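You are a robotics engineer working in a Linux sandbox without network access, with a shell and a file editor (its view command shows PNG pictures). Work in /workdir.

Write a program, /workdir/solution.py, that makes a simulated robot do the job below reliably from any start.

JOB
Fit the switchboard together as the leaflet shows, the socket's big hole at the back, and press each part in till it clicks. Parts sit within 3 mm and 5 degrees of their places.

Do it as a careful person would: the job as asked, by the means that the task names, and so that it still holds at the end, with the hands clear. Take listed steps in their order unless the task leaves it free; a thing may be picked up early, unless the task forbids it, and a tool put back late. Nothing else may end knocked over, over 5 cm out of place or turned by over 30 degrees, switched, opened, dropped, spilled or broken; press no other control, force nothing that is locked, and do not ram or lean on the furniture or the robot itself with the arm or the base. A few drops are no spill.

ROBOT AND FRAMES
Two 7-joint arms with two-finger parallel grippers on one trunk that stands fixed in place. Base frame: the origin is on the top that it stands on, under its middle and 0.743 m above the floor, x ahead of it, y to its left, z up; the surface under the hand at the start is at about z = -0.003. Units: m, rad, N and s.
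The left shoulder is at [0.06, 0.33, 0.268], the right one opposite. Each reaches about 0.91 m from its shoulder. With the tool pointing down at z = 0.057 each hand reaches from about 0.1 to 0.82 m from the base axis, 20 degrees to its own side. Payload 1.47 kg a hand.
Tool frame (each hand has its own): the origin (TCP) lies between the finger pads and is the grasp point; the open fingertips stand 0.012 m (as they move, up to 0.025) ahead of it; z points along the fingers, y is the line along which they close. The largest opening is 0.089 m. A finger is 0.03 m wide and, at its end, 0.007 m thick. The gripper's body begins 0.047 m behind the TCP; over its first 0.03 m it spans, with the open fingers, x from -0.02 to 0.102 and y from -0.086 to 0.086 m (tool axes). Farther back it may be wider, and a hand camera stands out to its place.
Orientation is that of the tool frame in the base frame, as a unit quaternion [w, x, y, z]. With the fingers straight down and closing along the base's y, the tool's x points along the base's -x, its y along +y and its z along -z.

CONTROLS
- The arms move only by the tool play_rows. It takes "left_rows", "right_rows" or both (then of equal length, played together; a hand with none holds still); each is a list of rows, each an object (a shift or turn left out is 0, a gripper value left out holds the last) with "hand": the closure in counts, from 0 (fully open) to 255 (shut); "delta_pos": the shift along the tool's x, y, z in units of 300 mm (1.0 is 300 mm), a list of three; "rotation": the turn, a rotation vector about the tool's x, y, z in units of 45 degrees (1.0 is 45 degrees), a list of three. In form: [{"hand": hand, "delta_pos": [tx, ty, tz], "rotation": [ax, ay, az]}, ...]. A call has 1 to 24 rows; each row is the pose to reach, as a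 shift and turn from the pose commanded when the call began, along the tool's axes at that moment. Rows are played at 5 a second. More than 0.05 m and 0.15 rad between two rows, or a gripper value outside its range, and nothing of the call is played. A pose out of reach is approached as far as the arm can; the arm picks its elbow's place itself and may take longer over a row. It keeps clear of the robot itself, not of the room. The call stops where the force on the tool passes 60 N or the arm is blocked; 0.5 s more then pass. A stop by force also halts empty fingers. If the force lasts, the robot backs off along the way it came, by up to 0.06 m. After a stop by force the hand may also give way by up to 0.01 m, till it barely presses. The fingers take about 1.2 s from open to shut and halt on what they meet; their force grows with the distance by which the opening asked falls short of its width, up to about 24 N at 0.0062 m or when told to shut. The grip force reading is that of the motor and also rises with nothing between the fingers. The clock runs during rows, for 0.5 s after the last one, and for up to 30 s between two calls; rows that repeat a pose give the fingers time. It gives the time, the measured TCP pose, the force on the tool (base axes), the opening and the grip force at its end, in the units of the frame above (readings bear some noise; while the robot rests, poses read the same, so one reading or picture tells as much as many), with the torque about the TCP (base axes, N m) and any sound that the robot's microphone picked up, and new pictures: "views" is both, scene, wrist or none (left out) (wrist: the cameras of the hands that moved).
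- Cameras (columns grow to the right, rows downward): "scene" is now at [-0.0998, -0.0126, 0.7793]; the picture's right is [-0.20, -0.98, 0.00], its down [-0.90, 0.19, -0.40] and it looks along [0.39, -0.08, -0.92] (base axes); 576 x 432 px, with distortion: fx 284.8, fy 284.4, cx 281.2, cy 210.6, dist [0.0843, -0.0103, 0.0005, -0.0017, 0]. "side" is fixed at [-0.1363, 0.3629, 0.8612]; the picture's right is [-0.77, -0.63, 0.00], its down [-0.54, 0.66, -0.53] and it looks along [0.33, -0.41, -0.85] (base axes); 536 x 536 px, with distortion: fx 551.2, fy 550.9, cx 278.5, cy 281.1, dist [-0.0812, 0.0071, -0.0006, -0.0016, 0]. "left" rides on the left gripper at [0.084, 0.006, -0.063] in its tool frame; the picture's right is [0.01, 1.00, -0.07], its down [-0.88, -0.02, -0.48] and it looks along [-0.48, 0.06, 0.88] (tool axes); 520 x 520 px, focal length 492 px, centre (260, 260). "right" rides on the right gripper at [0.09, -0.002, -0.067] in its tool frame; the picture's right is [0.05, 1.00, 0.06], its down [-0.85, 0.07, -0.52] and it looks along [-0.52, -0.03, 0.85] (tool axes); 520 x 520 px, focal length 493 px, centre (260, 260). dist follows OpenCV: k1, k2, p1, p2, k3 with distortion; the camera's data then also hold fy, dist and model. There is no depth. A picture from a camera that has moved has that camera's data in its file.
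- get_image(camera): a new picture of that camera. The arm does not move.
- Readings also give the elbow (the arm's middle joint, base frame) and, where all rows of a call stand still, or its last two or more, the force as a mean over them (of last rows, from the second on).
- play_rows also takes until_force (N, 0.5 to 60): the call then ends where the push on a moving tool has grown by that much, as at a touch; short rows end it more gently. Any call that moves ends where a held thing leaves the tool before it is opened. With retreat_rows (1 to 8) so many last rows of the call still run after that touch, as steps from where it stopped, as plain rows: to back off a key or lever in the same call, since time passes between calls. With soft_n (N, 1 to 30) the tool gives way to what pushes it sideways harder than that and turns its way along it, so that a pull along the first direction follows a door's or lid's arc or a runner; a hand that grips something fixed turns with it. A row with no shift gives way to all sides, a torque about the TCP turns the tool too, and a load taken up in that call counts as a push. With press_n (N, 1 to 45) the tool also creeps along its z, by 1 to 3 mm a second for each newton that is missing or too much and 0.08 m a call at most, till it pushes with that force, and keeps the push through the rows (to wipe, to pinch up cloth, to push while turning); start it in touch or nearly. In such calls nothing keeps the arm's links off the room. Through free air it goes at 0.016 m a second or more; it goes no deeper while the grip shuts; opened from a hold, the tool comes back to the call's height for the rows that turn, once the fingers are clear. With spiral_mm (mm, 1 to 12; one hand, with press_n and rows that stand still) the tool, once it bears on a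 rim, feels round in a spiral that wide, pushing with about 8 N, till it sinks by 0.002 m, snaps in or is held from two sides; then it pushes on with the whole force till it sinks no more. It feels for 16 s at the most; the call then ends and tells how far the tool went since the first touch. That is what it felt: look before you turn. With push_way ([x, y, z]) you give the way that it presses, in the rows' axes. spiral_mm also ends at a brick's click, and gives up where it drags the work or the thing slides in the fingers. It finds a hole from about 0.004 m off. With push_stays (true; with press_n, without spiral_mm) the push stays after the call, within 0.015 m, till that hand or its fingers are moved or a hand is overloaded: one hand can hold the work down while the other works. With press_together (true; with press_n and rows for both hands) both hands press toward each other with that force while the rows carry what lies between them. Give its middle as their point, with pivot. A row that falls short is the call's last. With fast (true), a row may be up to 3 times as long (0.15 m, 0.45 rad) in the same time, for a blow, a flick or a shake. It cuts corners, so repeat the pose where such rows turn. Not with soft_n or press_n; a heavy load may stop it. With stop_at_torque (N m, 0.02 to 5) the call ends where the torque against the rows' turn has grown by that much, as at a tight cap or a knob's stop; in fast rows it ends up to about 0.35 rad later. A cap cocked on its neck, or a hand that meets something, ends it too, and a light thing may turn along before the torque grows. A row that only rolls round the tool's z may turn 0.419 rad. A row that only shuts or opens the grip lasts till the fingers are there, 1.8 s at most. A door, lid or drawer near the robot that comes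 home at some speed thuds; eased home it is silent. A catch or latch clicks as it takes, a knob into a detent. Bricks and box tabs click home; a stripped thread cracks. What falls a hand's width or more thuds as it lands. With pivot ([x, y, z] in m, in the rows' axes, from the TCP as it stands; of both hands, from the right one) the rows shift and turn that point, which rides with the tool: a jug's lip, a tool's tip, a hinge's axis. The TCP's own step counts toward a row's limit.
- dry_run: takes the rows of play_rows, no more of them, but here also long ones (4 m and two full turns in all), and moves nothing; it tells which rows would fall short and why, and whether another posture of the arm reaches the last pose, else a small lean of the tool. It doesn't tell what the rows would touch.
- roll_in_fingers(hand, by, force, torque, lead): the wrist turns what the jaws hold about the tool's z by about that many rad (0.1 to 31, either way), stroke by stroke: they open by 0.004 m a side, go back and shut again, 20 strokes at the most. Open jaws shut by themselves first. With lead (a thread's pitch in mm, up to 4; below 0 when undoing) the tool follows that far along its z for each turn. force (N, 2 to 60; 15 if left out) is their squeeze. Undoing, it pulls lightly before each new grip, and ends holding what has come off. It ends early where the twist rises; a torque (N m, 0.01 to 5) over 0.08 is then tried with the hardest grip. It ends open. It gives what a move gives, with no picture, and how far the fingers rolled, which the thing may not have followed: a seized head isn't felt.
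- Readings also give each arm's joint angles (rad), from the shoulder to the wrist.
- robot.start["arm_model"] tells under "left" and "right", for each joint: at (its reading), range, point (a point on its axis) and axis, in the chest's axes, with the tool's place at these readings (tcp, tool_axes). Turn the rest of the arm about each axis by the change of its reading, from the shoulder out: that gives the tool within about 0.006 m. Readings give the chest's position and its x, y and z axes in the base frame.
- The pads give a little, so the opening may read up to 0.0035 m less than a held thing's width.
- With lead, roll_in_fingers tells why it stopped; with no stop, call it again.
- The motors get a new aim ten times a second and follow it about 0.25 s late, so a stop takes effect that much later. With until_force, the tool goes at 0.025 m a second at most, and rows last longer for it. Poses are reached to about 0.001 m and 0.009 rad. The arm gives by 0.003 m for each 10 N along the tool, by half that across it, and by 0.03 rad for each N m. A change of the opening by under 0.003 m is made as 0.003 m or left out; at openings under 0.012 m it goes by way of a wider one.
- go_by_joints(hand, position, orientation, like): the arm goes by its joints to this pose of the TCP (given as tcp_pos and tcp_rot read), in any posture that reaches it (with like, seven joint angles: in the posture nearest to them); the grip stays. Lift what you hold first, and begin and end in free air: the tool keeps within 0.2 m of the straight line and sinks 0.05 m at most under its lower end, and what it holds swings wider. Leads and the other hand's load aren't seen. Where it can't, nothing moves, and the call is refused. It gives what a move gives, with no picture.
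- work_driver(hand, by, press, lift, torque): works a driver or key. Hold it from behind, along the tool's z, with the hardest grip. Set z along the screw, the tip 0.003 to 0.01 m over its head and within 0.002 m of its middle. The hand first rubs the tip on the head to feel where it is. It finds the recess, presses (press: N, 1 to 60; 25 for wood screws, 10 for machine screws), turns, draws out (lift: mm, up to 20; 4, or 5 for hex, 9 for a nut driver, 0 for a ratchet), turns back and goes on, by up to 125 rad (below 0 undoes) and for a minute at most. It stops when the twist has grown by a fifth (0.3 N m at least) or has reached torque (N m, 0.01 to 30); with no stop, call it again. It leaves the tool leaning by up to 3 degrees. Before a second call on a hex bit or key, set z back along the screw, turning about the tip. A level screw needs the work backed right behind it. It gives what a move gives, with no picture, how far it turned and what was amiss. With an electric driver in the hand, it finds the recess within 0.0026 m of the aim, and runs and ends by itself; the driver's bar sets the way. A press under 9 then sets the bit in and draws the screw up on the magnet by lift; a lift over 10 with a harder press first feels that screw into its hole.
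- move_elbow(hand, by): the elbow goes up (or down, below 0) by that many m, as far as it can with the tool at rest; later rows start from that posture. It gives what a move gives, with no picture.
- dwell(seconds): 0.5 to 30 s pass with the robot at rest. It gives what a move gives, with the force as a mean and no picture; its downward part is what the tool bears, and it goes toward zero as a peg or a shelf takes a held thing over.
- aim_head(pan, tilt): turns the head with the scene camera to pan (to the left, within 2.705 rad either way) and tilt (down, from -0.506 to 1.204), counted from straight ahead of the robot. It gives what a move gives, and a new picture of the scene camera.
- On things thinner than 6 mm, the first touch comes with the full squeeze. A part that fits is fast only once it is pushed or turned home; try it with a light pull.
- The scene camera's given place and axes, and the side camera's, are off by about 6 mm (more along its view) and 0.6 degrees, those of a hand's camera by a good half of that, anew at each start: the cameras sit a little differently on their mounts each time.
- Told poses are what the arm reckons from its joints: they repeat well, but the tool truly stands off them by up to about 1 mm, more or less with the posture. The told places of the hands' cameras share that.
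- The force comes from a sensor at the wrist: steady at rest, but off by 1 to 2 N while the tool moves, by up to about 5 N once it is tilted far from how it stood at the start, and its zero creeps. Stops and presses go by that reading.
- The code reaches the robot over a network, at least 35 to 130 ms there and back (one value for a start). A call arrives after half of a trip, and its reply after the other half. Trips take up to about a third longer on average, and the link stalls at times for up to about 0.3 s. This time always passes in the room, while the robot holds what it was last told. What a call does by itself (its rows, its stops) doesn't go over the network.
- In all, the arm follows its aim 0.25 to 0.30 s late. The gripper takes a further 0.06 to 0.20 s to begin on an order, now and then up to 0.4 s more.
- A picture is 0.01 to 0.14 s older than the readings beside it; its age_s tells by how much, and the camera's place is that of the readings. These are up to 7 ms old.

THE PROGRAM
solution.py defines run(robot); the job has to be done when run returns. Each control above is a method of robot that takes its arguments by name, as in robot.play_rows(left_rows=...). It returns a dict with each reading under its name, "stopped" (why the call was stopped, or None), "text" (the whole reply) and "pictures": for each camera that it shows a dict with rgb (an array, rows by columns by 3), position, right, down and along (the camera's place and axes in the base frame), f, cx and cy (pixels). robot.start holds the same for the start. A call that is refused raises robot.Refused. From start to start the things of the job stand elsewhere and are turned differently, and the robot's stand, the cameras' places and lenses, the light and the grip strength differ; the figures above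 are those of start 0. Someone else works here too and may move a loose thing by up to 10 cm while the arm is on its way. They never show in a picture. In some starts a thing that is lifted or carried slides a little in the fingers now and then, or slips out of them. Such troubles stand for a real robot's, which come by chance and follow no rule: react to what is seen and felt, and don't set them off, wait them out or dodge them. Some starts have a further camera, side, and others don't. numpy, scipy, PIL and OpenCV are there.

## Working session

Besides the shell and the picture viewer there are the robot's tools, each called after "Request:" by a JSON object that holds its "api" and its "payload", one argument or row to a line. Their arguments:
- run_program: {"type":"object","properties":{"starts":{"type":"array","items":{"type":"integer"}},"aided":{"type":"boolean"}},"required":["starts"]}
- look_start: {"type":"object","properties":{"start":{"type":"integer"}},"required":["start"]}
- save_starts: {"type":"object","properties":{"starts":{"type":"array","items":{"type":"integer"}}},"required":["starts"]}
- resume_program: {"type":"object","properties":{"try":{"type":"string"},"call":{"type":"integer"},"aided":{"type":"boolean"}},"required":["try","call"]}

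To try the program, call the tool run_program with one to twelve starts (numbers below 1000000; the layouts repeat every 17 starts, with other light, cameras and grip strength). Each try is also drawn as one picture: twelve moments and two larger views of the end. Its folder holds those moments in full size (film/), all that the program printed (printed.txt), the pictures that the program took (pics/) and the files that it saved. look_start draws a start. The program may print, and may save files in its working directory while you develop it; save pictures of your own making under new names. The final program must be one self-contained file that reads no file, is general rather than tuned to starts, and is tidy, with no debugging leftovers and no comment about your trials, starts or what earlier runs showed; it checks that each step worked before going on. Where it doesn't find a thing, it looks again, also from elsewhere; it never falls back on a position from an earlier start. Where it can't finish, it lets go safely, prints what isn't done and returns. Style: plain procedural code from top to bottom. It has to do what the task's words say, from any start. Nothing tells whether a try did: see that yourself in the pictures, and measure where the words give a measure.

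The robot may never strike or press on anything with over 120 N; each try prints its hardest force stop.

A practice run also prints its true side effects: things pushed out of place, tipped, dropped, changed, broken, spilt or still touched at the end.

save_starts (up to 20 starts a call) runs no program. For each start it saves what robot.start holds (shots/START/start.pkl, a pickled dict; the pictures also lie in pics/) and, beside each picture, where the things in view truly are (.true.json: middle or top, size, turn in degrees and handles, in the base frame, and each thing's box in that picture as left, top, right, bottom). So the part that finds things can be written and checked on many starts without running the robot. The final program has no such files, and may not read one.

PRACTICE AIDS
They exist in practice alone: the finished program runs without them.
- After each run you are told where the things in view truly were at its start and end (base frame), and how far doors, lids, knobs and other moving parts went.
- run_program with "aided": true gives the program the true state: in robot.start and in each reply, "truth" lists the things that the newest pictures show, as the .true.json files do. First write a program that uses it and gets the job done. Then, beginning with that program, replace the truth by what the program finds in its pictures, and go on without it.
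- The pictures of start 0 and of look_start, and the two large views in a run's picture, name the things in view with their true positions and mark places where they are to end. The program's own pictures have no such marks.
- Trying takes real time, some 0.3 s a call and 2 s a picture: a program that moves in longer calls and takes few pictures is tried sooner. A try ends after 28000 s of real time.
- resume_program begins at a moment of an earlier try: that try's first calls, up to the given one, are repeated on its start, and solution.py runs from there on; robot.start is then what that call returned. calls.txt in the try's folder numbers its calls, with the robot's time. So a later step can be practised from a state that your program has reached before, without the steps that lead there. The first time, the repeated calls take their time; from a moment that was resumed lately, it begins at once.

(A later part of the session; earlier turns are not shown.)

```bash
cd /workdir && cat src/f_views.py src/h_find.py src/k_plan.py
```

```text
# ---------------------------------------------------------------- pictures

def view_of(camera, picture):
    """A picture freed of distortion, with its camera's data, taken with the robot as it stands now."""
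    lens = np.array([[picture["f"], 0, picture["cx"] - 0.5], [0, picture.get("fy", picture["f"]), picture["cy"] - 0.5], Z])
    shades = cv2.GaussianBlur(picture["rgb"].astype(np.float32), (0, 0), 0.7) + 12
    shades = cv2.undistort(shades, lens, np.array(picture.get("dist", np.zeros(5)), float))
    view = {"camera": camera, "told": told_pose(picture), "offset": np.eye(4), "lens": lens,
            "shades": np.maximum(shades, 12) / np.float32(np.percentile(shades, 80))}
    inside = ndimage.minimum_filter(shades[..., 0], 7, mode="constant") > 11
    view["robot"] = robot_depth(view) * inside
    view["tint"], view["bare"] = against_table(view)
    return view


def camera_pose(view):
    return view["told"] @ world["fix"][view["camera"]] @ view["offset"]


def project(view, points):
    """The pixels and depths of points."""
    local = carry(inverse(camera_pose(view)), points) @ view["lens"].T
    return local[..., :2] / np.maximum(local[..., 2:], 0.01), local[..., 2]


def far_points(view, pixels):
    """Points that lie well beyond the table on the pixels' lines of sight."""
    return carry(camera_pose(view), 2 * np.insert(pixels, 2, 1, axis=1) @ np.linalg.inv(view["lens"]).T)


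def lookup(image, pixels):
    column, row = np.moveaxis(pixels + 0.5, -1, 0).astype(int)
    return image[row.clip(0, image.shape[0] - 1), column.clip(0, image.shape[1] - 1)]


def sight(view, points):
    """The pixels of points, and which of them lie in the picture and not behind the robot."""
    pixels, depth = project(view, points)
    return pixels, (depth > 0.02) & (depth < lookup(view["robot"], pixels))


def box_corners(pose, half):
    return carry(pose, half * list(itertools.product((-1, 1), repeat=3)))


def paint_hull(image, view, points, value, margin=0):
    outline = cv2.convexHull(project(view, points)[0].round().astype(np.int32))
    cv2.fillConvexPoly(image, outline, value)
    cv2.polylines(image, [outline], True, value, 2 * margin + 1)


def robot_depth(view):
    """How far each pixel sees before it meets the robot; nought along the picture's border."""
    balls = [MAST_BALLS]
    for hand in HANDS:
        balls += [link[0] for link in arm_balls(hand, posture_now(hand))]
        balls += [placed(tool_pose(hand)[None], group)[0] for group in hand_balls(hand, gap_now(hand))]
    balls = np.vstack(balls)
    depths = project(view, balls[:, :3])[1]
    sphere = 1.1 * unit(np.array(list(itertools.product((-1, 0, 1), repeat=3))))
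    image = np.full(view["shades"].shape[:2], 9, np.float32)
    for pose, half in STAND_BOXES:
        corners = box_corners(pose, half)
        if project(view, corners)[1].min() > 0.02:
            paint_hull(image, view, corners, project(view, corners)[1].mean() + 0.04, 3)
    for k in np.argsort(-depths):
        if depths[k] > balls[k, 3] + 0.01:
            paint_hull(image, view, balls[k, :3] + (balls[k, 3] + MM) * sphere, depths[k] - balls[k, 3], 3)
    return image


def ground_points(step):
    """A grid of points on the table's plane, over the whole room."""
    x, y = (low + np.arange(round(count * ROOM_CELL / step)) * step for low, count in zip(ROOM_CORNER[:2], ROOM_CELLS))
    return np.stack(np.broadcast_arrays(x[:, None], y, world["table"]), 2)


def share_of(mask, size):
    return cv2.blur(mask.astype(np.float32), (size, size))


def spread(values, known):
    """A smooth image that follows the values where they are known."""
    size = known.shape[::-1]
    small = cv2.resize(np.dstack([values * known[..., None], known]).astype(np.float32), None, fx=0.125, fy=0.125,
                       interpolation=cv2.INTER_AREA)
    small = sum(weight * cv2.GaussianBlur(small, (0, 0), width) for width, weight in ((2, 1), (6, 0.03), (25, 0.001)))
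    return cv2.resize(small[..., :-1] / np.maximum(small[..., -1:], 1e-12), size)


def against_table(view):
    """Each pixel's lightness, warmth and greenness against the table top near it, and where that lies bare."""
    mixer = np.array([[1 / 3, 1 / 3, 1 / 3], [1, 0, -1], [-0.5, 1, -0.5]], np.float32)
    tint = np.log(view["shades"]) @ mixer.T
    soft = cv2.GaussianBlur(tint, (0, 0), 1.3)
    rough = cv2.morphologyEx(soft[..., 0], cv2.MORPH_GRADIENT, np.ones((9, 9)))
    plain = (rough < 0.14) & (soft[..., 0] > np.percentile(soft[..., 0], 90) - 0.7)
    ground = ground_points(0.02).reshape(-1, 3)
    pixels, seen = sight(view, ground)
    nearest = np.argsort(np.linalg.norm(ground - view["told"][:3, 3], axis=1) + 9 * ~(seen & lookup(plain, pixels)))
    samples = lookup(soft, pixels[nearest[:np.clip(seen.sum() // 2, 1, 400)]])[:, 1:]
    votes = (np.linalg.norm(samples[:, None] - samples, axis=2) < 0.07).sum(1) * np.exp(-3 * samples[:, 0])
    bare = np.linalg.norm(soft[..., 1:] - samples[votes.argmax()], axis=2) < 0.07
    for _ in range(6):
        table = spread(soft, bare & (rough < 0.14))
        light, warm, green = np.moveaxis(soft - table, -1, 0)
        bare = (np.hypot(warm, 1.5 * green) < 0.1) & (np.abs(light + 0.15) < 0.4) & (view["robot"] > 8)
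    return tint - table, bare


# ---------------------------------------------------------------- finding things in pictures

def alike(kind, pose):
    """The poses in which a part looks and fits the same."""
    count = {"socket": 1 + is_toppled_socket({"kind": kind, "pose": pose}), "board": 1, "knob": 12}.get(kind, 2)
    return [pose @ frame(turn=2 * np.pi * k / count * Z) for k in range(count)]


def resting(kind, spot, yaw, tilt):
    pose = frame([spot[0], spot[1], world["table"]], yaw * Z) @ frame(turn=tilt)
    return shifted(pose, -(SHAPES[kind]["corners"] @ pose[2, :3]).min() * world["scale"] * Z)


def ramp(values, low, high):
    return ((values - low) / (high - low)).clip(0, 1)


def likeness(view, stuff):
    """How much each pixel looks like the stuff, from 0 to 1."""
    light, warm = view["tint"][..., 0], view["tint"][..., 1]
    neutral = ramp(warm, 0.6, 0.4)
    if stuff == "table":
        return view["bare"] * ramp(warm, 0.14, 0.04)
    if stuff == "dark":
        return neutral * ramp(warm, -0.25, -0.05) * np.maximum(ramp(light, -0.1, -0.5), 0.35 * ramp(warm, 0.05, 0.15))
    if stuff == "white":
        return neutral * ramp(warm, 0.02, 0.12) * ramp(light, -1.0, 0.25)
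    if stuff == "grey":
        return neutral * ramp(warm, 0.02, 0.1) * ramp(light, 0.45, 0.2) * ramp(light, -1.0, -0.2)
    if stuff == "hole":
        return np.maximum(ramp(warm, 0.2, 0.5), ramp(light, 0.1, -0.5))
    return ramp(warm, 0, -0.18) if stuff == "blue" else ramp(warm, 0.28, 0.55)


@functools.cache
def face_points(kind, inset=0.0025):
    """For each stuff of a shape, points on its faces that keep clear of the edges, with their normals."""
    shape, found = SHAPES[kind], {}
    for solid in shape["solids"]:
        stuff = "table" if (kind, solid["stuff"]) == ("cover", "hole") else solid["stuff"]
        for face, normal in zip(solid["faces"], solid["normals"]):
            area = np.linalg.norm(np.cross(face, np.roll(face, -1, 0)).sum(0)) / 2
            a, b, d = face[[0, len(face) // 4, -len(face) // 4]]
            points = a + world["random"].random((int(area / inset ** 2), 2)) @ [b - a, d - a] + 0.1 * MM * normal
            points = points[cdist(points, shape["points"][~shape["faint"]]).min(1) > inset]
            backed, buried = (hidden(shape["solids"], points, points + side * MM * normal) for side in (-1, 1))
            shown = ~backed & (normal[2] > 0.5) if solid["stuff"] == "hole" else backed & ~buried
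            found.setdefault(stuff, []).extend((point, normal) for point in points[shown])
    return {stuff: np.array(pairs) for stuff, pairs in found.items() if len(pairs) > 15}


def probes_of(kind, tilt):
    """A resting part's middle, and from there points with normals on each of its stuffs and on the table round it."""
    pose, probes = resting(kind, (0, 0), 0, tilt), {"table": []}
    corners = carry(pose, SHAPES[kind]["corners"] * world["scale"])
    centre, half = (corners.min(0) + corners.max(0)) / 2, np.ptp(corners, axis=0) / 2
    for stuff, pairs in face_points(kind).items():
        pairs = pairs[pairs[:, 1] @ pose[2, :3] > np.arange(len(pairs)) % 2 - 0.5]
        probes[stuff] = [(carry(pose, point * world["scale"]) - centre, pose[:3, :3] @ normal)
                         for point, normal in pairs[::1 + len(pairs) // (60 if half[0] > 0.05 else 24)]]
    for out, share, level in itertools.product((X, Y, -X, -Y), (-0.9, 0, 0.9), (-1, 1)):
        gap = 0.0075 + 0.07 * abs(half @ out)
        probes["table"].append(((out + share * np.cross(Z, out) + level * Z) * half + gap * out,
                                unit(0.3 * gap * Z - level * half[2] * out) + 0.3 * Z))
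    return centre, {stuff: np.array(pairs) for stuff, pairs in probes.items()}


def colour_scores(views, layers, probes, spots, yaw):
    scores = np.ones(len(spots))
    for stuff, pairs in probes.items():
        points, normals = (pairs @ frame(turn=yaw * Z)[:3, :3].T).transpose(1, 0, 2)
        agreed, weighed = 0.3, 0.5
        for view, layer in zip(views, layers):
            camera, image = camera_pose(view), layer[stuff]
            to_picture = view["lens"] @ camera[:3, :3].T
            column, row, depth = ((to_picture @ (spots - camera[:3, 3]).T).astype(np.float32)[:, :, None]
                                  + (to_picture @ points.T).astype(np.float32)[:, None])
            depth = np.maximum(depth, 0.001)
            values = image[(row / depth + 0.5).clip(0, image.shape[0] - 1).astype(np.int32),
                           (column / depth + 0.5).clip(0, image.shape[1] - 1).astype(np.int32)]
            facing = (unit(camera[:3, 3] - spots) @ normals.T - 0.2).clip(0, None)
            facing *= np.where(values < 0, 0.5 / len(views), 1)
            agreed = agreed + (facing * np.where(values < 0, 0.3, values)).sum(1)
            weighed = weighed + facing.sum(1)
        scores *= agreed / weighed
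    return scores ** (1 / len(probes))


def guesses(views, kind, tilt, count):
    """The poses of a resting part that suit the pictures' colours best, each with a score from 0 to 1."""
    centre, probes = probes_of(kind, tilt)
    length = np.ptp(SHAPES[kind]["corners"], axis=0).max()
    step, turn = 0.006 + length / 30, 0.17 if length > 0.1 else 0.45
    spots = ground_points(step).reshape(-1, 3) * [1, 1, 0] + centre[2] * Z
    layers = [{stuff: np.where(view["robot"] > 8, likeness(view, stuff), -1).astype(np.float32) for stuff in probes}
              for view in views]
    promise = np.zeros(len(spots))
    for view, layer in zip(views, layers):
        pixels, seen = sight(view, spots)
        size = 1 + int(view["lens"][0, 0] * (0.02 + length) / (camera_pose(view)[2, 3] - world["table"]))
        shares = [np.minimum(cv2.blur(image.clip(0, 1), (size, size)), 0.2) for image in layer.values()]
        promise = np.maximum(promise, seen * lookup(np.prod(shares, axis=0), pixels))
    spots = spots[np.argsort(-promise)[:min(2000, (promise > 0.02 ** len(probes)).sum())]]
    yaws = np.arange(0, 2 * np.pi / (1 if tilt.any() else len(alike(kind, np.eye(4)))), turn)
    scores, found = np.array([colour_scores(views, layers, probes, spots, yaw) for yaw in yaws]), []
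    while len(found) < count and scores.any():
        y, s = np.unravel_index(scores.argmax(), scores.shape)
        scores[:, np.linalg.norm(spots - spots[s], axis=1) < 0.015 + 0.3 * length] = 0
        close = spots[s] + step / 3 * np.array(list(itertools.product(range(-3, 4), range(-3, 4), [0])))
        turns = yaws[y] + turn / 3 * np.arange(-3, 4)
        finer = np.array([colour_scores(views, layers, probes, close, yaw) for yaw in turns])
        y, s = np.unravel_index(finer.argmax(), finer.shape)
        found.append((finer[y, s], frame(close[s], turns[y] * Z) @ frame(-centre) @ resting(kind, (0, 0), 0, tilt)))
    return sorted(found, key=lambda one: -one[0])


def cap_pixels(view, part):
    """The pixels that show a part's first solid, which in a module is its cap."""
    pairs = face_points(part["kind"])[SHAPES[part["kind"]]["solids"][0]["stuff"]]
    points, eye = carry(part["pose"], pairs[:, 0] * size_of(part)), camera_pose(view)[:3, 3]
    pixels, seen = sight(view, points)
    facing = (unit(eye - points) @ part["pose"][:3, :3] * pairs[:, 1]).sum(1) > 0.3
    return pixels[seen & facing & ~covered([part], points, eye)]


def cap_stuff(view, part):
    """Whether a module's cap is red, blue or white."""
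    pixels = cap_pixels(view, part)
    _, warm, green = np.median(lookup(view["tint"], pixels), axis=0) if len(pixels) else np.zeros(3)
    return "red" if warm - 2 * green > 0.6 else "blue" if warm < 0 else "white"


def shows_wrong_end(view, knob):
    """Whether the end of a knob that faces the camera is the other one: the top is plain, the foot has a hole."""
    middle, half = part_box(knob)
    facing = unit(carry(inverse(middle), camera_pose(view)[:3, 3]))[2]
    rings = np.multiply.outer([0.002, 0.0065], np.c_[np.cos(COMPASS), np.sin(COMPASS), 0 * COMPASS])
    shades = lookup(view["shades"], project(view, carry(middle, rings + np.sign(facing) * half * Z))[0])
    inner, outer = np.median(shades.sum(2), axis=1)
    return abs(facing) > 0.5 and (inner < 0.78 * outer) == (facing > 0)


def refine(view, part):
    """Fit a roughly placed resting part, trying the ways round in which it looks nearly the same."""
    kind, upright = part["kind"], part["pose"][2, 2] > 0.99
    long = kind in ("board", "cover")
    doubt = [0.015 if long else 0.004, 0.004, 0, 0, 0, 0.06 if long else 0.18, world["size doubt"]]
    turns = {"socket": 4, "board": 2}.get(kind, 1) if upright else 1
    best = [part], 0
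    for _ in range(3):
        pose = best[0][0]["pose"]
        options = [dict(best[0][0], pose=pose @ frame(turn=2 * np.pi * k / turns * Z)) for k in range(turns)]
        best = max([best] + [fit([view], [option], doubt, (), pose[:3, :3] if long else np.eye(3), 2)
                             for option in options], key=lambda one: one[1])
        if not 0.42 < best[1] < 0.9:
            break
    return best[0][0], best[1]


def detect(view, kind):
    """The parts of a kind that rest on the table in a picture, each with a merit from 0 to 1."""
    found = []
    for tilt in RESTS[kind]:
        for score, pose in guesses([view], kind, tilt, 4):
            if score > 0.58:
                part, match = refine(view, {"kind": kind, "pose": pose, "scale": world["scale"]})
                sure = match > max(0.67, 0.58 / score) and sight(view, corners_of(part))[1].mean() > 0.85
                if sure and (kind not in CAPS or cap_stuff(view, part) == CAPS[kind]):
                    found.append((score * match * (0.7 if kind == "knob" else 1), part))
    return found


# ---------------------------------------------------------------- choosing grips

LEAN_STEP = np.radians(82.75 / 6)
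LEAN_LIMITS = (-0.52, 1.0)
HOVER = 0.05

# Let go at one of these tilts, from so many mm up, a part falls onto its side or its foot.
TIPPINGS = {"cover": [], "knob": [(-2.05 * Y, 3), (-0.49 * Y, 3)]} | dict.fromkeys(CAPS, [(-1.93 * Y, 0)])

# The ways to pinch a part: the turn of the closing line from its y, then in mm its width there and
# the bounds for the fingertips' corners: across, lowest and highest.
NARROW_PINCHES = [(0, 40, 9, 12, 30), (np.pi / 2, 22.7, 17.5, 12, 30)]
PINCHES = {"socket": [(0, 40, 20.5, 14, 28), (np.pi / 2, 46.4, 17.5, 14, 28)],
           "switch": NARROW_PINCHES, "pilot light": NARROW_PINCHES, "dimmer": NARROW_PINCHES,
           "cover": [(0, 56, 90, 1.8, 7.2)], "knob": [(0, 18, 30, 2, 13)]}


def grips_for(kind):
    """Tool poses in the part's frame, from all round each closing line, with a roomy and a tight opening."""
    grips, scale = [], world["scale"]
    angles = [0] if kind == "cover" else np.arange(14) * LEAN_STEP
    shifts = [0, 0.035] if kind == "cover" else [0]
    for (turn, *sizes), side, angle, shift in itertools.product(PINCHES[kind], (0, np.pi), angles, shifts):
        width, across, lowest, highest = np.array(sizes) * MM * scale
        sine, cosine = abs(np.sin(angle)), np.cos(angle)
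        tip = [shift + max(FINGER_HALF_WIDTH * abs(cosine) - across, -0.02 * sine), 0,
               lowest + FINGER_HALF_WIDTH * sine if cosine > -0.4 else highest - FINGER_HALF_WIDTH * sine]
        if kind == "knob" and angle > 1:
            tip = (lowest + highest) / 2 * Z - 1.5 * MM * np.array([sine, 0, cosine])
        plane = frame(turn=(turn + side) * Z)
        for hand, yaw, (play, cost) in itertools.product(HANDS, (0, np.pi), ((0.02, 0), (0.009, 1))):
            tips = plane @ frame(tip, angle * Y) @ tool_down((0, 0, 0), yaw)
            grips.append({"hand": hand, "tool": tips @ frame(-tip_reach(width) * Z), "width": width,
                          "opening": width + play, "toward": plane[:3, 0],
                          "corners": carry(tips, [FINGER_HALF_WIDTH * X, -FINGER_HALF_WIDTH * X]),
                          "cost": cost + 30 * shift + 0.5 * (cosine < -0.4)})
    return grips


def lean_cost(part, pose, grip, seated):
    """How awkward a grip is on the part in this pose, obstacles aside."""
    tool = pose @ grip["tool"]
    lean = np.arctan2(tool[2, 0], -tool[2, 2])
    if abs(tool[2, 1]) > 0.1 or not LEAN_LIMITS[0] < lean < LEAN_LIMITS[1]:
        return np.inf
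    if carry(pose, grip["corners"])[:, 2].min() < world["table"] + MM:
        return np.inf
    if seated and PINCHES[part["kind"]] is NARROW_PINCHES:
        if pose[:3, :3] @ grip["toward"] @ world["board"]["pose"][:3, 0] < 0.5:
            return np.inf
    return 1 + grip["cost"] + (1.5 if seated else 0.4) * lean ** 2


def working_poses(tool, upright=True):
    """The pose from which the tool comes, straight above or partly back along the fingers, and the pose itself."""
    return [shifted(tool, HOVER * (Z if upright else 0.5 * (Z - tool[:3, 2]))), tool]


def free_spots(part, seat):
    """Roomy places on the table for setting a part down, each with its cost."""
    grid = np.array(list(itertools.product(np.arange(0.05, 0.6, 0.02), np.arange(-0.8, 0.8, 0.02), [0.02], [0])))
    grid[:, 2] += world["table"]
    overhang = max(part_box(part)[1][0] - 0.04, 0)
    from_parts = box_gaps(grid[:, None], part_boxes([part])) - overhang
    from_rest = np.minimum(room_gaps(grid[:, None]), box_gaps(grid[:, None], STAND_BOXES) - 0.04) - overhang
    detour = sum(np.linalg.norm(grid[:, :2] - pose[:2, 3], axis=1) for pose in (part["pose"], seat))
    costs = np.where((from_parts > 0.05) & (from_rest > 0.06),
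                     detour + 8 * (0.14 - from_rest).clip(0, None) + 10 * (0.08 - from_parts).clip(0, None), np.inf)
    spots = []
    while len(spots) < 7 and costs.min() < np.inf:
        spots.append((grid[costs.argmin(), :2], costs.min()))
        costs[np.linalg.norm(grid[:, :2] - spots[-1][0], axis=1) < 0.09] = np.inf
    return spots


def next_move(part, seat):
    """The first move of the best chain of pick-ups and set-downs that ends at the seat, or None.

    Places and grips are the nodes of a graph; an edge is weighed exactly once a best chain uses it."""
    kind, grips = part["kind"], grips_for(part["kind"])
    tilts = [(tilt, 0, 0) for tilt in RESTS[kind]] + [(tilt, rise, 2) for tilt, rise in TIPPINGS[kind]]
    starts = [(pose, 0) for pose in alike(kind, part["pose"])]
    stages = [(shifted(resting(kind, spot, yaw, tilt), rise * MM * Z), cost / 2 + extra)
              for spot, cost in free_spots(part, seat) for yaw in COMPASS for tilt, rise, extra in tilts]
    goals = [(pose, 0) for pose in alike(kind, seat)]
    if is_toppled_socket(part):
        goals = [(pose, cost) for pose, cost in stages if pose[2, 2] > 0.9]
    places, ends = starts + goals + stages, range(len(starts), len(starts + goals))
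    seated = [apart(pose, seat)[0] < 0.03 for pose, _ in places]
    known = np.array([[cost + lean_cost(part, pose, grip, seated[p]) for grip in grips]
                      for p, (pose, cost) in enumerate(places)])
    costs, postures = known + 0.6, {}
    while goals:
        rows, columns = np.nonzero(costs < np.inf)
        graph = csr_matrix((costs[rows, columns], (rows, columns + len(places))), (sum(costs.shape),) * 2)
        lengths, before, _ = dijkstra(graph, False, ends, True, min_only=True)
        chain = [lengths[:len(starts)].argmin()]
        if lengths[chain[0]] == np.inf:
            break
        while chain[-1] not in ends:
            chain.append(before[chain[-1]])
        edges = [(min(pair), max(pair) - len(places)) for pair in zip(chain, chain[1:])]
        fresh = [edge for edge in edges if edge not in postures]
        if not fresh:
            return {"grip": grips[edges[0][1]], "from": places[chain[0]][0], "to": places[chain[2]][0],
                    "seats": seated[chain[2]], "posture": postures[edges[0]], "moves": len(chain) // 2}
        p, g = min(fresh)
        cost, postures[p, g] = reach(grips[g]["hand"], working_poses(places[p][0] @ grips[g]["tool"], seated[p]),
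                                     grips[g]["opening"], [part] + assembly() * int(seated[p]))
        costs[p, g] = known[p, g] + cost
    return None


def assembly():
    return [world["board"]] + [part for part in world["parts"] if part.get("fitted")]


def seat_of(part):
    return world["board"]["pose"] @ frame(part["seat"] * MM * world["scale"])
```

```bash
cd /workdir && cat dbg.py exp9.py dev.py ed.py an.sh st.sh lg.sh; ls runs | tail -8
```

```text
# ======== debugging wrappers (development only)
import pickle, time, traceback, os
np.set_printoptions(precision=4, suppress=True, linewidth=200)
DBG = dict(n=0, depth=0, pics=0, log=[], f=None, calls=0)
def L(*a):
    if DBG['f'] is None: DBG['f'] = open('log.txt', 'w')
    print('[%d %.0f]' % (DBG['calls'], world['now'].get('time', 0)) + '  ' * DBG['depth'], *a, file=DBG['f'], flush=True)
def _short(x):
    if isinstance(x, dict):
        if 'kind' in x: return x['kind']
        if 'grip' in x and 'moves' in x:
            ln = lambda T: round(np.degrees(np.arctan2((T @ x['grip']['tool'])[2, 0], -(T @ x['grip']['tool'])[2, 2])))
            return 'move(%s n%d w%.0f lean %d/%d to %s)' % (x['grip']['hand'], x['moves'], x['grip']['width'] * 1000, ln(x['from']), ln(x['to']), x['to'][:2, 3].round(3))
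        if 'camera' in x: return 'view%d' % x.get('n', -1)
        return '{}'
    if isinstance(x, np.ndarray): return str(x[:3, 3].round(4)) if x.shape == (4, 4) else str(x.round(3)) if x.size < 8 else 'arr'
    if isinstance(x, (list, tuple)): return '[%d]' % len(x)
    if isinstance(x, float): return '%.4f' % x
    return str(x)
def _wrap(name, enter=True, only_false=False):
    f = globals().get(name)
    if f is None: return
    def g(*a, **k):
        text = name + '(' + ', '.join(map(_short, a[:4])) + ')'
        if enter: L(text); DBG['depth'] += 1
        try: r = f(*a, **k)
        finally: DBG['depth'] -= enter
        if not only_false or r is None or (not isinstance(r, np.ndarray) and not r): L((name if enter else text), '->', _short(r))
        return r
    globals()[name] = g
_call = call
def call(control, **a):
    DBG['calls'] += 1
    try: r = _call(control, **a)
    except world['robot'].Refused as e:
        L('REFUSED', control, str(e)[:200]); raise
    h = a.get('hand') or ('left' if 'left_rows' in a else 'right')
    if r.get('stopped') or r.get('heard') or 'press_n' in a:
        L('!', control, {k: v for k, v in a.items() if k in ('press_n', 'until_force', 'spiral_mm')}, (r.get('stopped') or '')[:150 if 'spiral_mm' in a else 50], r.get('heard', ''), r[h + '_tcp_pos'], r[h + '_ft_force'], r[h + '_finger_gap'], (r['stopped'] or '')[50:130] if a.get('until_force', 0) > 20 else '')
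    if 'out of reach' in r.get('text', ''): L('SHORT', r['text'][r['text'].index('out of reach'):][48:130].split('\n')[0])
    if r.get('truth'): DBG['truth'] = r['truth']
    return r
_view_of = view_of
def view_of(c, p):
    v = _view_of(c, p); v['n'] = len(DBG['log'])
    q = dict(p, rgb=cv2.imencode('.png', p['rgb'])[1])
    DBG['log'].append((c, q, {k: x for k, x in world['now'].items() if k not in ('pictures', 'text')},
                       pickle.dumps({k: world.get(k) for k in ('table', 'scale', 'parts', 'board', 'fix', 'held', 'walls', 'leaflet', 'mount', 'size doubt')})))
    return v
_fit = fit
def fit(*a, **k):
    DBG['fit'] = r = _fit(*a, **k); return r
_track = track
def track(view, parts, doubt, *a, **k):
    before = parts[0]['pose'].copy()
    r = _track(view, parts, doubt, *a, **k); seen, m = DBG['fit']
    axes = a[0] if a else np.eye(3)
    L('track v%d' % view['n'], parts[0]['kind'], len(parts), 'm%.2f' % m, 'mm', ((seen[0]['pose'][:3, 3] - before[:3, 3]) @ axes * 1000).round(1), 'deg', np.degrees(turn_of(seen[0]['pose'] @ inverse(before)) @ axes).round(1), '' if r else 'FAIL')
    DBG.setdefault('tracks', []).append((view['n'], [dict(kind=p['kind'], pose=p['pose']) for p in seen], m))
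    return r
_calibrate = calibrate
def calibrate(views):
    _calibrate(views); L('calibrate', len(views), 'table %.4f scale %.4f' % (world['table'], world['scale']), *[(world['fix'][h][:3, 3] * 1000).round(1) for h in HANDS])
_adopt = adopt
def adopt(w, s):
    _adopt(w, s); L('adopt', *['%s:%s' % (p['kind'][:3], None if p['pose'] is None else '%s/%.2f/%d' % (foot_of(p)[:2].round(3), max((m for m, q in s if q['pose'] is p['pose']), default=0), np.degrees(np.arccos(p['pose'][2, 2].clip(-1, 1))))) for p in w])
_fit_askew = fit_askew
def fit_askew(views, kind, place):
    m, pose = _fit_askew(views, kind, place); L('stray_cloud', len(views), '%.2f' % m, pose[:3, 3].round(3), 'tilt %d' % np.degrees(np.arccos(pose[2, 2].clip(-1, 1))))
    DBG.setdefault('clouds', []).append((len(DBG['log']), place, pose)); return m, pose
_survey = survey
def survey():
    r = _survey()
    if r: call('aim_head', pan=float(heading(foot_of(world['board']) + 0.1 * X)), tilt=1.1)
    return r
for _n in ('survey', 'search', 'true_up', 'fit_part', 'pick_up', 'set_down', 'insert', 'press_home', 'drag', 'find_board', 'look_in_seat', 'fish_out', 'find_askew'): _wrap(_n)
for _n in ('look', 'next_move', 'lower', 'height_in_seat', 'push_in', 'feel_in'): _wrap(_n, False)
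for _n in ('travel', 'withdraw', 'carry_over', 'is_right_way_round', 'follow_board', 'work_at'): _wrap(_n, False, True)
_run = run
def run(robot):
    t = time.time()
    try: _run(robot)
    except Exception: L(traceback.format_exc()); print("CRASH", traceback.format_exc()[-100:])
    L('real %.0f cpu %.0f' % (time.time() - t, time.process_time()))
    pickle.dump(dict(log=DBG['log'], tracks=DBG.get('tracks'), clouds=DBG.get('clouds'), heights=world['heights']), open('log.pkl', 'wb'))


_insert = insert
def insert(hand, target):
    part = world['held'][hand]['part']
    rng = DBG.setdefault('rng', np.random.default_rng(int(world['scale'] * 1e4)))
    first, part['tossed'] = not part.get('tossed'), True
    if not first or (part['kind'] in CAPS and rng.random() < 0.5): return _insert(hand, target)
    off = target @ frame([rng.uniform(-.04, .04), rng.uniform(-.025, .025), rng.uniform(0, .03)], rng.normal(0, .3) * Z)
    if carry_over(hand, [off], True) is None: return _insert(hand, target) if holds(hand) else False
    L('TOSS', part['kind'])
    set_gap(hand, world['held'][hand]['grip']['opening'] + 0.006)
    return False
import pickle,json,glob,time,sys
exec(''.join(open(f).read() for f in sorted(glob.glob('/workdir/src/*.py'))))
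from sheet import sheet
from truth import things
np.set_printoptions(precision=4,suppress=True,linewidth=170)
def loadpic(f):
    d=json.load(open(f[:-4]+'.json')); d['rgb']=cv2.imread(f)[...,::-1].copy(); return d
exec(open('/workdir/exp_truth.py').read())
class Fake: pass
def load_run(run):
    s=int(run.split('start')[1]); r=Fake(); r.start=pickle.load(open(f'/workdir/shots/{s}/start.pkl','rb')); begin(r)
    V=[]
    for l in pickle.load(open(f'/workdir/runs/{run}/log.pkl','rb')):
        world['now']=l[2]; v=view_of(l[0],l[1]); v['rgb']=l[1]['rgb']; v['log_']=l; V.append(v)
    return s,V
RUNS=['007_start%d'%k for k in (1,2,3,4,5,6,7,8,9,10,12,16)]+['006_start13']
def crop(v,parts,text='',size=200,others=(),pad=12):
    e=edges_in(v,parts,list(others),2); uv=project(v,e[0] if e else corners_of(parts[0]))[0]; w=np.ptp(uv,axis=0).max()+2*pad; lo=(uv.min(0)+uv.max(0))/2-w/2; z=size/w
    I=cv2.warpAffine(np.uint8((v['shades']*170).clip(0,255)),np.array([[z,0,-lo[0]*z],[0,z,-lo[1]*z]]),(size,size),flags=cv2.INTER_CUBIC)
    for a in (uv-lo)*z: I[int(a[1]+.5),int(a[0]+.5)]=(255,255,0)
    cv2.putText(I,text,(2,12),0,.42,(0,255,0),1); return I
class Log:
    def __init__(s,run):
        run=glob.glob(f'/workdir/runs/*{run}')[-1]; s.d=pickle.load(open(run+'/log.pkl','rb'))
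        r=Fake(); r.start=pickle.load(open('/workdir/shots/0/start.pkl','rb')); begin(r)
    def view(s,n):
        c,p,now,w=s.d['log'][n]; world.update(pickle.loads(w)); world['now']=now
        p=dict(p,rgb=cv2.imdecode(p['rgb'],1)); v=view_of(c,p); v['rgb']=p['rgb']; return v
    def room(s):
        world['heights']=s.d['heights']; map_room([])
    def show(s,n,marks=True):
        v=s.view(n); I=np.uint8((v['rgb']*(170/np.percentile(v['rgb'],85))).clip(0,255)); T=[t for t in s.d['tracks'] or [] if t[0]==n]
        for k,(_,P,m) in enumerate(T if marks else []):
            e=edges_in(v,P,[p for t in T if t[1][0]['kind']!=P[0]['kind'] for p in t[1]],2)
            if e:
                for a in project(v,e[0])[0]: cv2.circle(I,(int(a[0]+.5),int(a[1]+.5)),1,[(255,255,0),(0,255,0),(255,0,255)][k%3],-1)
        cv2.putText(I,str(n),(4,20),0,.7,(255,255,0),2); return I
def why(part,top=5):
    out=[]
    for pose in alike(part['kind'],part['pose']):
        for g in grips_for(part['kind']):
            if lean_cost(part,pose,g,False)==np.inf: continue
            T=pose@g['tool']; h=g['hand']; gap=g['opening']; rows=[]
            for P in working_poses(T):
                bulk,fing=(placed(P[None],b) for b in hand_balls(h,gap)); whole=np.concatenate([bulk,fing],1); Q=postures_for(h,P)
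                rows.append([box_gaps(bulk,part_boxes([part]))[0]-.004,box_gaps(fing,part_boxes([part]))[0],box_gaps(whole,STAND_BOXES)[0]-.005,ball_gaps(whole,MAST_BALLS)[0]-.005,room_gaps(whole)[0]-.005,arm_clearance(h,Q,gap,PARKED).max() if len(Q) else -1])
            rows=np.array(rows); out.append((rows.min(),h,round(g['width']*1000),round(np.degrees(np.arctan2(T[2,0],-T[2,2]))),round(np.degrees(heading(T[:,0]))),(rows*1000).round().clip(-99,99).astype(int).tolist()))
    for o in sorted(out,key=lambda o:-o[0])[:top]: print('   ',*o[1:])
import re,glob
def _file(key):
    F=[f for f in sorted(glob.glob('/workdir/src/*.py')) if key in open(f).read()]; assert len(F)==1,(key,F); return F[0]
def sub(a,b):
    f=_file(a); s=open(f).read(); assert s.count(a)==1,(a,s.count(a)); open(f,'w').write(s.replace(a,b))
def put(name,text):
    "replace the top-level function"
    f=_file('\ndef '+name+'('); s=open(f).read(); a=s.index('\ndef '+name+'(')+1; b=s.index('\n\n\n',a)+3
    open(f,'w').write(s[:a]+(text.strip('\n')+'\n\n\n' if text.strip() else '')+s[b:])
#!/bin/bash
# an.sh NNN : anomalies per try
for d in runs/$1_start*; do echo "== $d $(tail -1 $d/log.txt) refused $(grep -c REFUSED $d/log.txt)"; grep "insert -> F\|press_home -> F\|pick_up -> F\|set_down -> F\|drag(\|SHORT\|held thing\|its limit\|Traceback\|follow_board\|work_at\|blocked\|thud" $d/log.txt | sed 's/  */ /g; s/play_rows//; s/stopped in row//; s/until_force/uf/; s/(.*-> False/ F/; s/-> False/F/' | cut -c1-${2:-60} | head -${3:-14} | tr '\n' ';'; echo; done
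for d in runs/$1_start*; do echo == $d $(tail -1 $d/printed.txt | cut -c1-50); grep "TOSS\|stray_cloud\|fish_out ->\|Error\|fit_part(\|insert ->\|press_home -> F\|drag ->\|find_askew(\|pick_up -> F\|set_down ->\|find_board -> N" $d/log.txt | grep "^\[\|Error" | sed 's/  */ /g; s/^\[\([0-9]*\) [0-9]*\]/\1/; s/fit_part/#/; s/ -> /:/; s/True/T/; s/False/F/; s/stray_cloud/askew/; s/TOSS.*/TOSS/' | tr '\n' ';' | cut -c1-${2:-900}; echo; done
#!/bin/bash
# lg.sh run first_call last_call
awk -v a=$2 -v b=$3 '{n=substr($1,2)+0} n>=a && n<=b' runs/$1/log.txt | grep -v "search\|fit_part ->\|look(.*view\|pick_up(\|-> True" | sed 's/stopped in row \([0-9]*\) ([a-z]* hand):/r\1/; s/play_rows //; s/the force on the to*/F/; s/  */ /g; s/until_force/uf/' | cut -c1-${4:-150}
021_start6
021_start9
022_start11
022_start12
022_start14
022_start16
022_start6
022_start9
```

```bash
cd /workdir && grep -n "TOSS" runs/022_start12/log.txt | tail -2; tail -75 runs/022_start12/log.txt | grep -v adopt | sed 's/  */ /g' | cut -c1-110; sed -n 1,60p src/d_body.py
```

```text
189:[243 490]   TOSS switch
239:[312 596]   TOSS pilot light
[302 580] track v58 pilot light 1 m0.90 mm [ 0.3 -0.9 -0.1] deg [-0. 0. -0.2] 
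[304 585] lower(left, [0.2995 0.1512 0.0247]) -> 0.0000
[306 588] pick_up -> True
[308 590] REFUSED go_by_joints it found no way there; nothing moved
[312 596] TOSS pilot light
[315 600] find_board()
[319 605] look([ 0.191 -0.017 -0.004], 0.3000) -> view59
[319 605] track v59 board 4 m0.90 mm [-0. -0. 0.1] deg [ 0. 0. -0.] 
[319 605] find_board -> view59
[319 605] look_in_seat(view59, pilot light)
[319 605] look_in_seat -> None
[319 605] search({}, 0.3000, 5)
[322 610] look([ 0.16 -0.07 -0.004], 0.3000, [4]) -> view60
[322 610] track v60 knob 1 m0.98 mm [ 0.8 0.2 -0. ] deg [ 0. 0. -0.2] 
[325 614] look([ 0.3 -0.07 -0.004], 0.3000, [4]) -> view61
[325 614] track v61 cover 1 m0.87 mm [ 0.5 -0.2 0.4] deg [0. 0. 0.1] 
[325 614] look([ 0.04 0.01 -0.004], 0.3000, [4]) -> None
[328 618] look([ 0.08 0.07 -0.004], 0.3000, [4]) -> view62
[328 618] track v62 knob 1 m0.96 mm [ 0.2 -0.1 -0. ] deg [0. 0. 0.] 
[331 624] look([ 0. -0.07 -0.004], 0.3000, [4]) -> view63
[331 624] search -> False
[331 624] find_askew(pilot light)
[334 627] look([ 0.166 -0.074 0.085], 0.3000, [3], [2]) -> view64
[337 631] look([ 0.166 -0.074 0.085], 0.3000, [3], [2]) -> view65
[340 637] look([ 0.166 -0.074 0.085], 0.3000, [3], [2]) -> view66
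[343 640] look([ 0.166 -0.074 0.085], 0.3000, [3], [2]) -> view67
[346 643] look([ 0.166 -0.074 0.085], 0.3000) -> view68
[346 643] stray_cloud 5 0.16 [ 0.192 -0.035 0.027] tilt 91
[349 676] look([ 0.191 -0.017 -0.004], 0.3000, [3], [2]) -> view69
[352 680] look([ 0.191 -0.017 -0.004], 0.3000, [3], [2]) -> view70
[355 685] look([ 0.191 -0.017 -0.004], 0.3000, [3], [2]) -> view71
[358 688] look([ 0.191 -0.017 -0.004], 0.3000, [3], [2]) -> view72
[361 691] look([ 0.191 -0.017 -0.004], 0.3000) -> view73
[361 691] stray_cloud 5 0.15 [ 0.19 -0.012 0.04 ] tilt 83
[364 724] look([ 0.333 -0.01 -0.004], 0.3000, [3], [2]) -> view74
[367 727] look([ 0.333 -0.01 -0.004], 0.3000, [3], [2]) -> view75
[370 733] look([ 0.333 -0.01 -0.004], 0.3000, [3], [2]) -> view76
[373 735] look([ 0.333 -0.01 -0.004], 0.3000, [3], [2]) -> view77
[376 738] look([ 0.333 -0.01 -0.004], 0.3000) -> view78
[376 738] stray_cloud 5 -0.05 [0.201 0.01 0.016] tilt 110
[376 738] find_askew -> False
[381 780] search({}, 0.4000, 10)
[385 785] look([ 0.2 -0.07 -0.004], 0.4000, [4]) -> view82
[385 785] track v82 cover 1 m0.95 mm [-0.8 0.1 0.1] deg [ 0. 0. -0.1] 
[385 785] track v82 knob 1 m0.97 mm [-0.7 0.4 -0. ] deg [ 0. 0. -0.1] 
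[388 790] look([ 0.3 0.13 -0.004], 0.4000, [4]) -> view83
[388 790] track v83 dimmer 1 m0.87 mm [ 0.3 0.8 -0. ] deg [-0. -0. 0.5] 
[388 790] track v83 knob 1 m0.99 mm [-0. -0. -0.] deg [0. 0. 0.] 
[391 795] look([ 0.02 -0.05 -0.004], 0.4000, [4]) -> view84
[391 795] track v84 knob 1 m0.96 mm [ 0.1 0.2 -0. ] deg [0. 0. 0.2] 
[391 795] look([ 0.02 0.03 -0.004], 0.4000, [4]) -> None
[391 795] look([-0.02 -0.01 -0.004], 0.4000, [4]) -> None
[395 803] look([-0.02 0.07 -0.004], 0.4000, [4]) -> view85
[395 803] track v85 dimmer 1 m0.86 mm [ 0.5 -1.1 -0. ] deg [0. 0. 0.2] 
[395 803] track v85 knob 1 m0.97 mm [ 0.6 -0.9 -0. ] deg [ 0. 0. -0.] 
[399 812] look([ 0.06 -0.01 -0.004], 0.4000, [4]) -> view86
[399 812] track v86 dimmer 1 m0.83 mm [-0.6 1.1 -0. ] deg [-0. -0. -0.4] 
[399 812] track v86 knob 1 m0.98 mm [-0.9 0.9 -0. ] deg [0. 0. 0.] 
[402 817] look([ 0.4 -0.19 -0.004], 0.4000, [4]) -> view87
[402 817] look([ 0.08 -0.31 -0.004], 0.4000, [4]) -> None
[406 825] look([ 0.02 -0.29 -0.004], 0.4000, [4]) -> view88
[406 825] search -> False
[406 825] fit_part -> False
[409 832] real 1137 cpu 457
# ---------------------------------------------------------------- what is known of the world

world = {}


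def begin(robot):
    start = robot.start
    world.clear()
    world.update(robot=robot, now=dict(start), table=-0.004, scale=1.0, parts=[], walls=[], leaflet=None,
                 room=None, heights=np.full(ROOM_CELLS[:2], TALLEST), views=[], clicks=0, barred=[],
                 random=np.random.default_rng(0), aim={}, mount={}, held=dict.fromkeys(HANDS),
                 fix={camera: np.eye(4) for camera in HANDS + ("scene",)})
    world["size doubt"] = 0.05
    for hand in HANDS:
        world["aim"][hand] = tool_pose(hand)
        world["mount"][hand] = inverse(tool_pose(hand)) @ told_pose(start["pictures"][hand])


def tool_pose(hand):
    now = world["now"]
    return frame(now[hand + "_tcp_pos"], Rotation.from_quat(np.roll(now[hand + "_tcp_rot"], -1)).as_rotvec())


def told_pose(picture):
    axes = np.c_[picture["right"], picture["down"], picture["along"]]
    return frame(picture["position"], Rotation.from_matrix(axes).as_rotvec())


def posture_now(hand):
    return np.array(world["now"][hand + "_joint angles"])


def gap_now(hand):
    return world["now"][hand + "_finger_gap"]


# ---------------------------------------------------------------- the robot's bulk
# Balls (x, y, z, radius), written in mm in the links' frames.

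def beads(*stops, step=40.0):
    """Balls strung along a path."""
    stops = np.array(stops, float)
    runs = [np.linspace(a, b, int(np.linalg.norm(b[:3] - a[:3]) / step) + 1, endpoint=False)
            for a, b in zip(stops, stops[1:])]
    return np.vstack(runs + [stops[-1:]]) * MM


FULL_GAP = 0.0888
FINGER_HALF_WIDTH = 0.015
LINK_BALLS = [
    beads((0, 0, -230, 50), (0, 0, -10, 52), (0, 30, 0, 52)),
    beads((0, 74, -10, 52), (0, 74, 120, 52), (0, 0, 110, 50), (0, 0, 190, 46)),
    beads((0, 0, -70, 45), (52, 18, 0, 50)),
    beads((0, -50, 0, 48), (-77, -48, 40, 48), (-77, -40, 90, 46), (-77, 0, 75, 48), (-77, 0, 170, 46)),
    beads((0, 0, -150, 44), (0, -48, -95, 40), (0, -48, -5, 42)),
    beads((0, 14, 0, 46), (-76, 8, 0, 48), (-76, 0, 40, 42), (-76, 0, 78, 42)),
]
GRIPPER_BALLS = np.vstack([beads((0, side * 16, -130, 36), (0, side * 24, -70, 30), step=25) for side in (-1, 1)]
                          + [beads((-37, 0, -100, 27)), beads((45, 0, -115, 12), (70, 0, -97, 12), step=20)])
MAST_BALLS = np.vstack([beads((0, 0, 15, 54), (0, 0, 60, 40)), beads((-7, 0, 115, 21), (-165, 0, 720, 21), step=25),
```

```bash
cd /workdir && sed -n 60,175p src/d_body.py
```

```text
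MAST_BALLS = np.vstack([beads((0, 0, 15, 54), (0, 0, 60, 40)), beads((-7, 0, 115, 21), (-165, 0, 720, 21), step=25),
                        beads((-150, 0, 800, 100))])
COLUMN_BALLS = np.vstack([beads((60, side * 330, 38, 50), (60, side * 330, 258, 52)) for side in (-1, 1)])
STAND_BOXES = [(frame([-0.018, 0, 0.1]), np.array([0.094, 0.028, 0.012]))] + [
    (frame([0.05, side * 0.33, 0]), np.array([0.085, 0.07, 0.008])) for side in (-1, 1)]
PARKED = np.array([1.8, -0.3, 0.0, 0.9, 0.0, -0.6, 0.0])
ROOM_CORNER, ROOM_CELL, ROOM_CELLS = np.array([-0.5, -1.15, 0.0]), 0.01, (145, 230, 45)
TALLEST = 0.29


def tip_reach(gap):
    """How far the fingertips stand ahead of the TCP."""
    return np.interp(gap, [0, 0.02, 0.04, 0.06, 0.075, FULL_GAP], [0.0243, 0.0252, 0.024, 0.021, 0.0172, 0.012])


def hand_balls(hand, gap):
    """The gripper with its camera and knuckles, and apart from them its fingers."""
    half, tip = gap / 2 / MM, tip_reach(gap) / MM
    knuckle = (np.interp(half, [0, 20, 44], [41, 61, 78]), np.interp(half, [0, 20, 44], [-38, -47, -66]))
    bulk = [GRIPPER_BALLS, np.r_[carry(world["mount"][hand], -0.013 * Z), 0.02]]
    fingers = []
    for side in (-1, 1):
        bulk.append(beads((0, side * 45, -80, 10), (0, side * knuckle[0], knuckle[1], 11),
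                          (0, side * (half + 11), tip - 46, 13), step=14))
        for x in (-1, 0, 1):
            fingers += [beads((11.5 * x, side * (half + 3.5), tip - 3.5, 4), (9 * x, side * (half + 7), tip - 14, 7),
                              (9 * x, side * (half + 8), tip - 40, 8), step=12)]
    return np.vstack(bulk), np.vstack(fingers)


def placed(poses, balls):
    """Balls carried along by each of the poses."""
    centres = balls[:, :3] @ poses[:, :3, :3].transpose(0, 2, 1) + poses[:, None, :3, 3]
    return np.concatenate([centres, np.broadcast_to(balls[:, 3:], centres.shape[:2] + (1,))], 2)


def arm_balls(hand, postures):
    return [placed(MIRROR[hand] @ poses, balls) for poses, balls in zip(link_frames(postures), LINK_BALLS)]


def ball_gaps(balls, others):
    a, b = balls[..., :3], others[..., :3]
    squares = (a ** 2).sum(-1)[..., None] + (b ** 2).sum(-1)[..., None, :] - 2 * a @ np.swapaxes(b, -1, -2)
    return (np.sqrt(np.abs(squares)) - balls[..., 3:] - others[..., None, :, 3]).min((1, 2))


def box_gaps(balls, boxes):
    gaps = np.ones(len(balls))
    for pose, half in boxes:
        outside = np.abs((balls[..., :3] - pose[:3, 3]) @ pose[:3, :3]) - half
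        gaps = np.minimum(gaps, (np.linalg.norm(outside.clip(0, None), axis=2) - balls[..., 3]).min(1))
    return gaps


def room_gaps(balls):
    """The distance to the walls, the leaflet and whatever else stands about."""
    centres, leaflet = balls[..., :3], world["leaflet"]
    gaps = centres[..., 2] - TALLEST
    if world["room"] is not None:
        cells = np.moveaxis((centres - ROOM_CORNER) / ROOM_CELL, -1, 0)
        gaps = np.maximum(gaps, ndimage.map_coordinates(world["room"], cells, order=1, mode="nearest"))
    for normal, offset in world["walls"]:
        gaps = np.minimum(gaps, offset - centres[..., :2] @ normal)
    if leaflet:
        tent = SHAPES["leaflet"]["solids"][0]
        beyond = carry(inverse(leaflet["pose"]), centres) @ tent["normals"].T - tent["offsets"] * leaflet["scale"]
        gaps = np.minimum(gaps, beyond.max(2) - 0.003)
    return (gaps - balls[..., 3]).min(1)


def size_of(part):
    return part.get("scale", world["scale"])


def part_box(part):
    corners = SHAPES[part["kind"]]["corners"] * size_of(part)
    return part["pose"] @ frame((corners.min(0) + corners.max(0)) / 2), np.ptp(corners, axis=0) / 2


def others_than(parts):
    """The other parts whose places are known and that no hand holds."""
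    skipped = [id(part) for part in parts] + [id(held["part"]) for held in world["held"].values() if held]
    return [part for part in world["parts"] if part["pose"] is not None and id(part) not in skipped]


def part_boxes(apart_from=()):
    return [part_box(part) for part in others_than(apart_from)]


def hand_clearance(hand, poses, gap, touching=()):
    """The room to spare round the hand at these tool poses; the fingers may touch the parts named."""
    bulk, fingers = (placed(poses, balls) for balls in hand_balls(hand, gap))
    from_bulk, from_fingers = (np.min([box_gaps(balls, part_boxes(touching) + STAND_BOXES), room_gaps(balls),
                                       ball_gaps(balls, MAST_BALLS)], axis=0) for balls in (bulk, fingers))
    over_table = (bulk[..., 2] - bulk[..., 3]).min(1) - world["table"]
    return np.min([over_table - 0.006, from_bulk - 0.004, 3 * from_fingers,
                   ball_gaps(bulk, COLUMN_BALLS) - 0.02, ball_gaps(fingers, COLUMN_BALLS) - 0.031], axis=0)


def arm_clearance(hand, postures, gap, other_posture):
    """The room to spare round the arm in these postures, and between the hand and the arms."""
    links = arm_balls(hand, postures)
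    bulk = placed(tool_poses(hand, postures), hand_balls(hand, gap)[0])
    moving, outer = np.concatenate(links[1:], 1), np.concatenate(links[4:] + [bulk], 1)
    other = np.concatenate(arm_balls(OTHER[hand], other_posture), 1)[0]
    return np.min([(moving[..., 2] - moving[..., 3]).min(1) - world["table"] - 0.05,
                   room_gaps(np.concatenate(links[2:], 1)) - 0.015, box_gaps(moving, STAND_BOXES[:1]) - 0.01,
                   ball_gaps(moving, MAST_BALLS) - 0.01,
                   ball_gaps(np.concatenate([moving, bulk], 1), other) - 0.015,
                   ball_gaps(outer, np.concatenate(links[:2], 1)) - 0.015,
                   ball_gaps(bulk, np.concatenate(links[2:5], 1)) - 0.01], axis=0)
```

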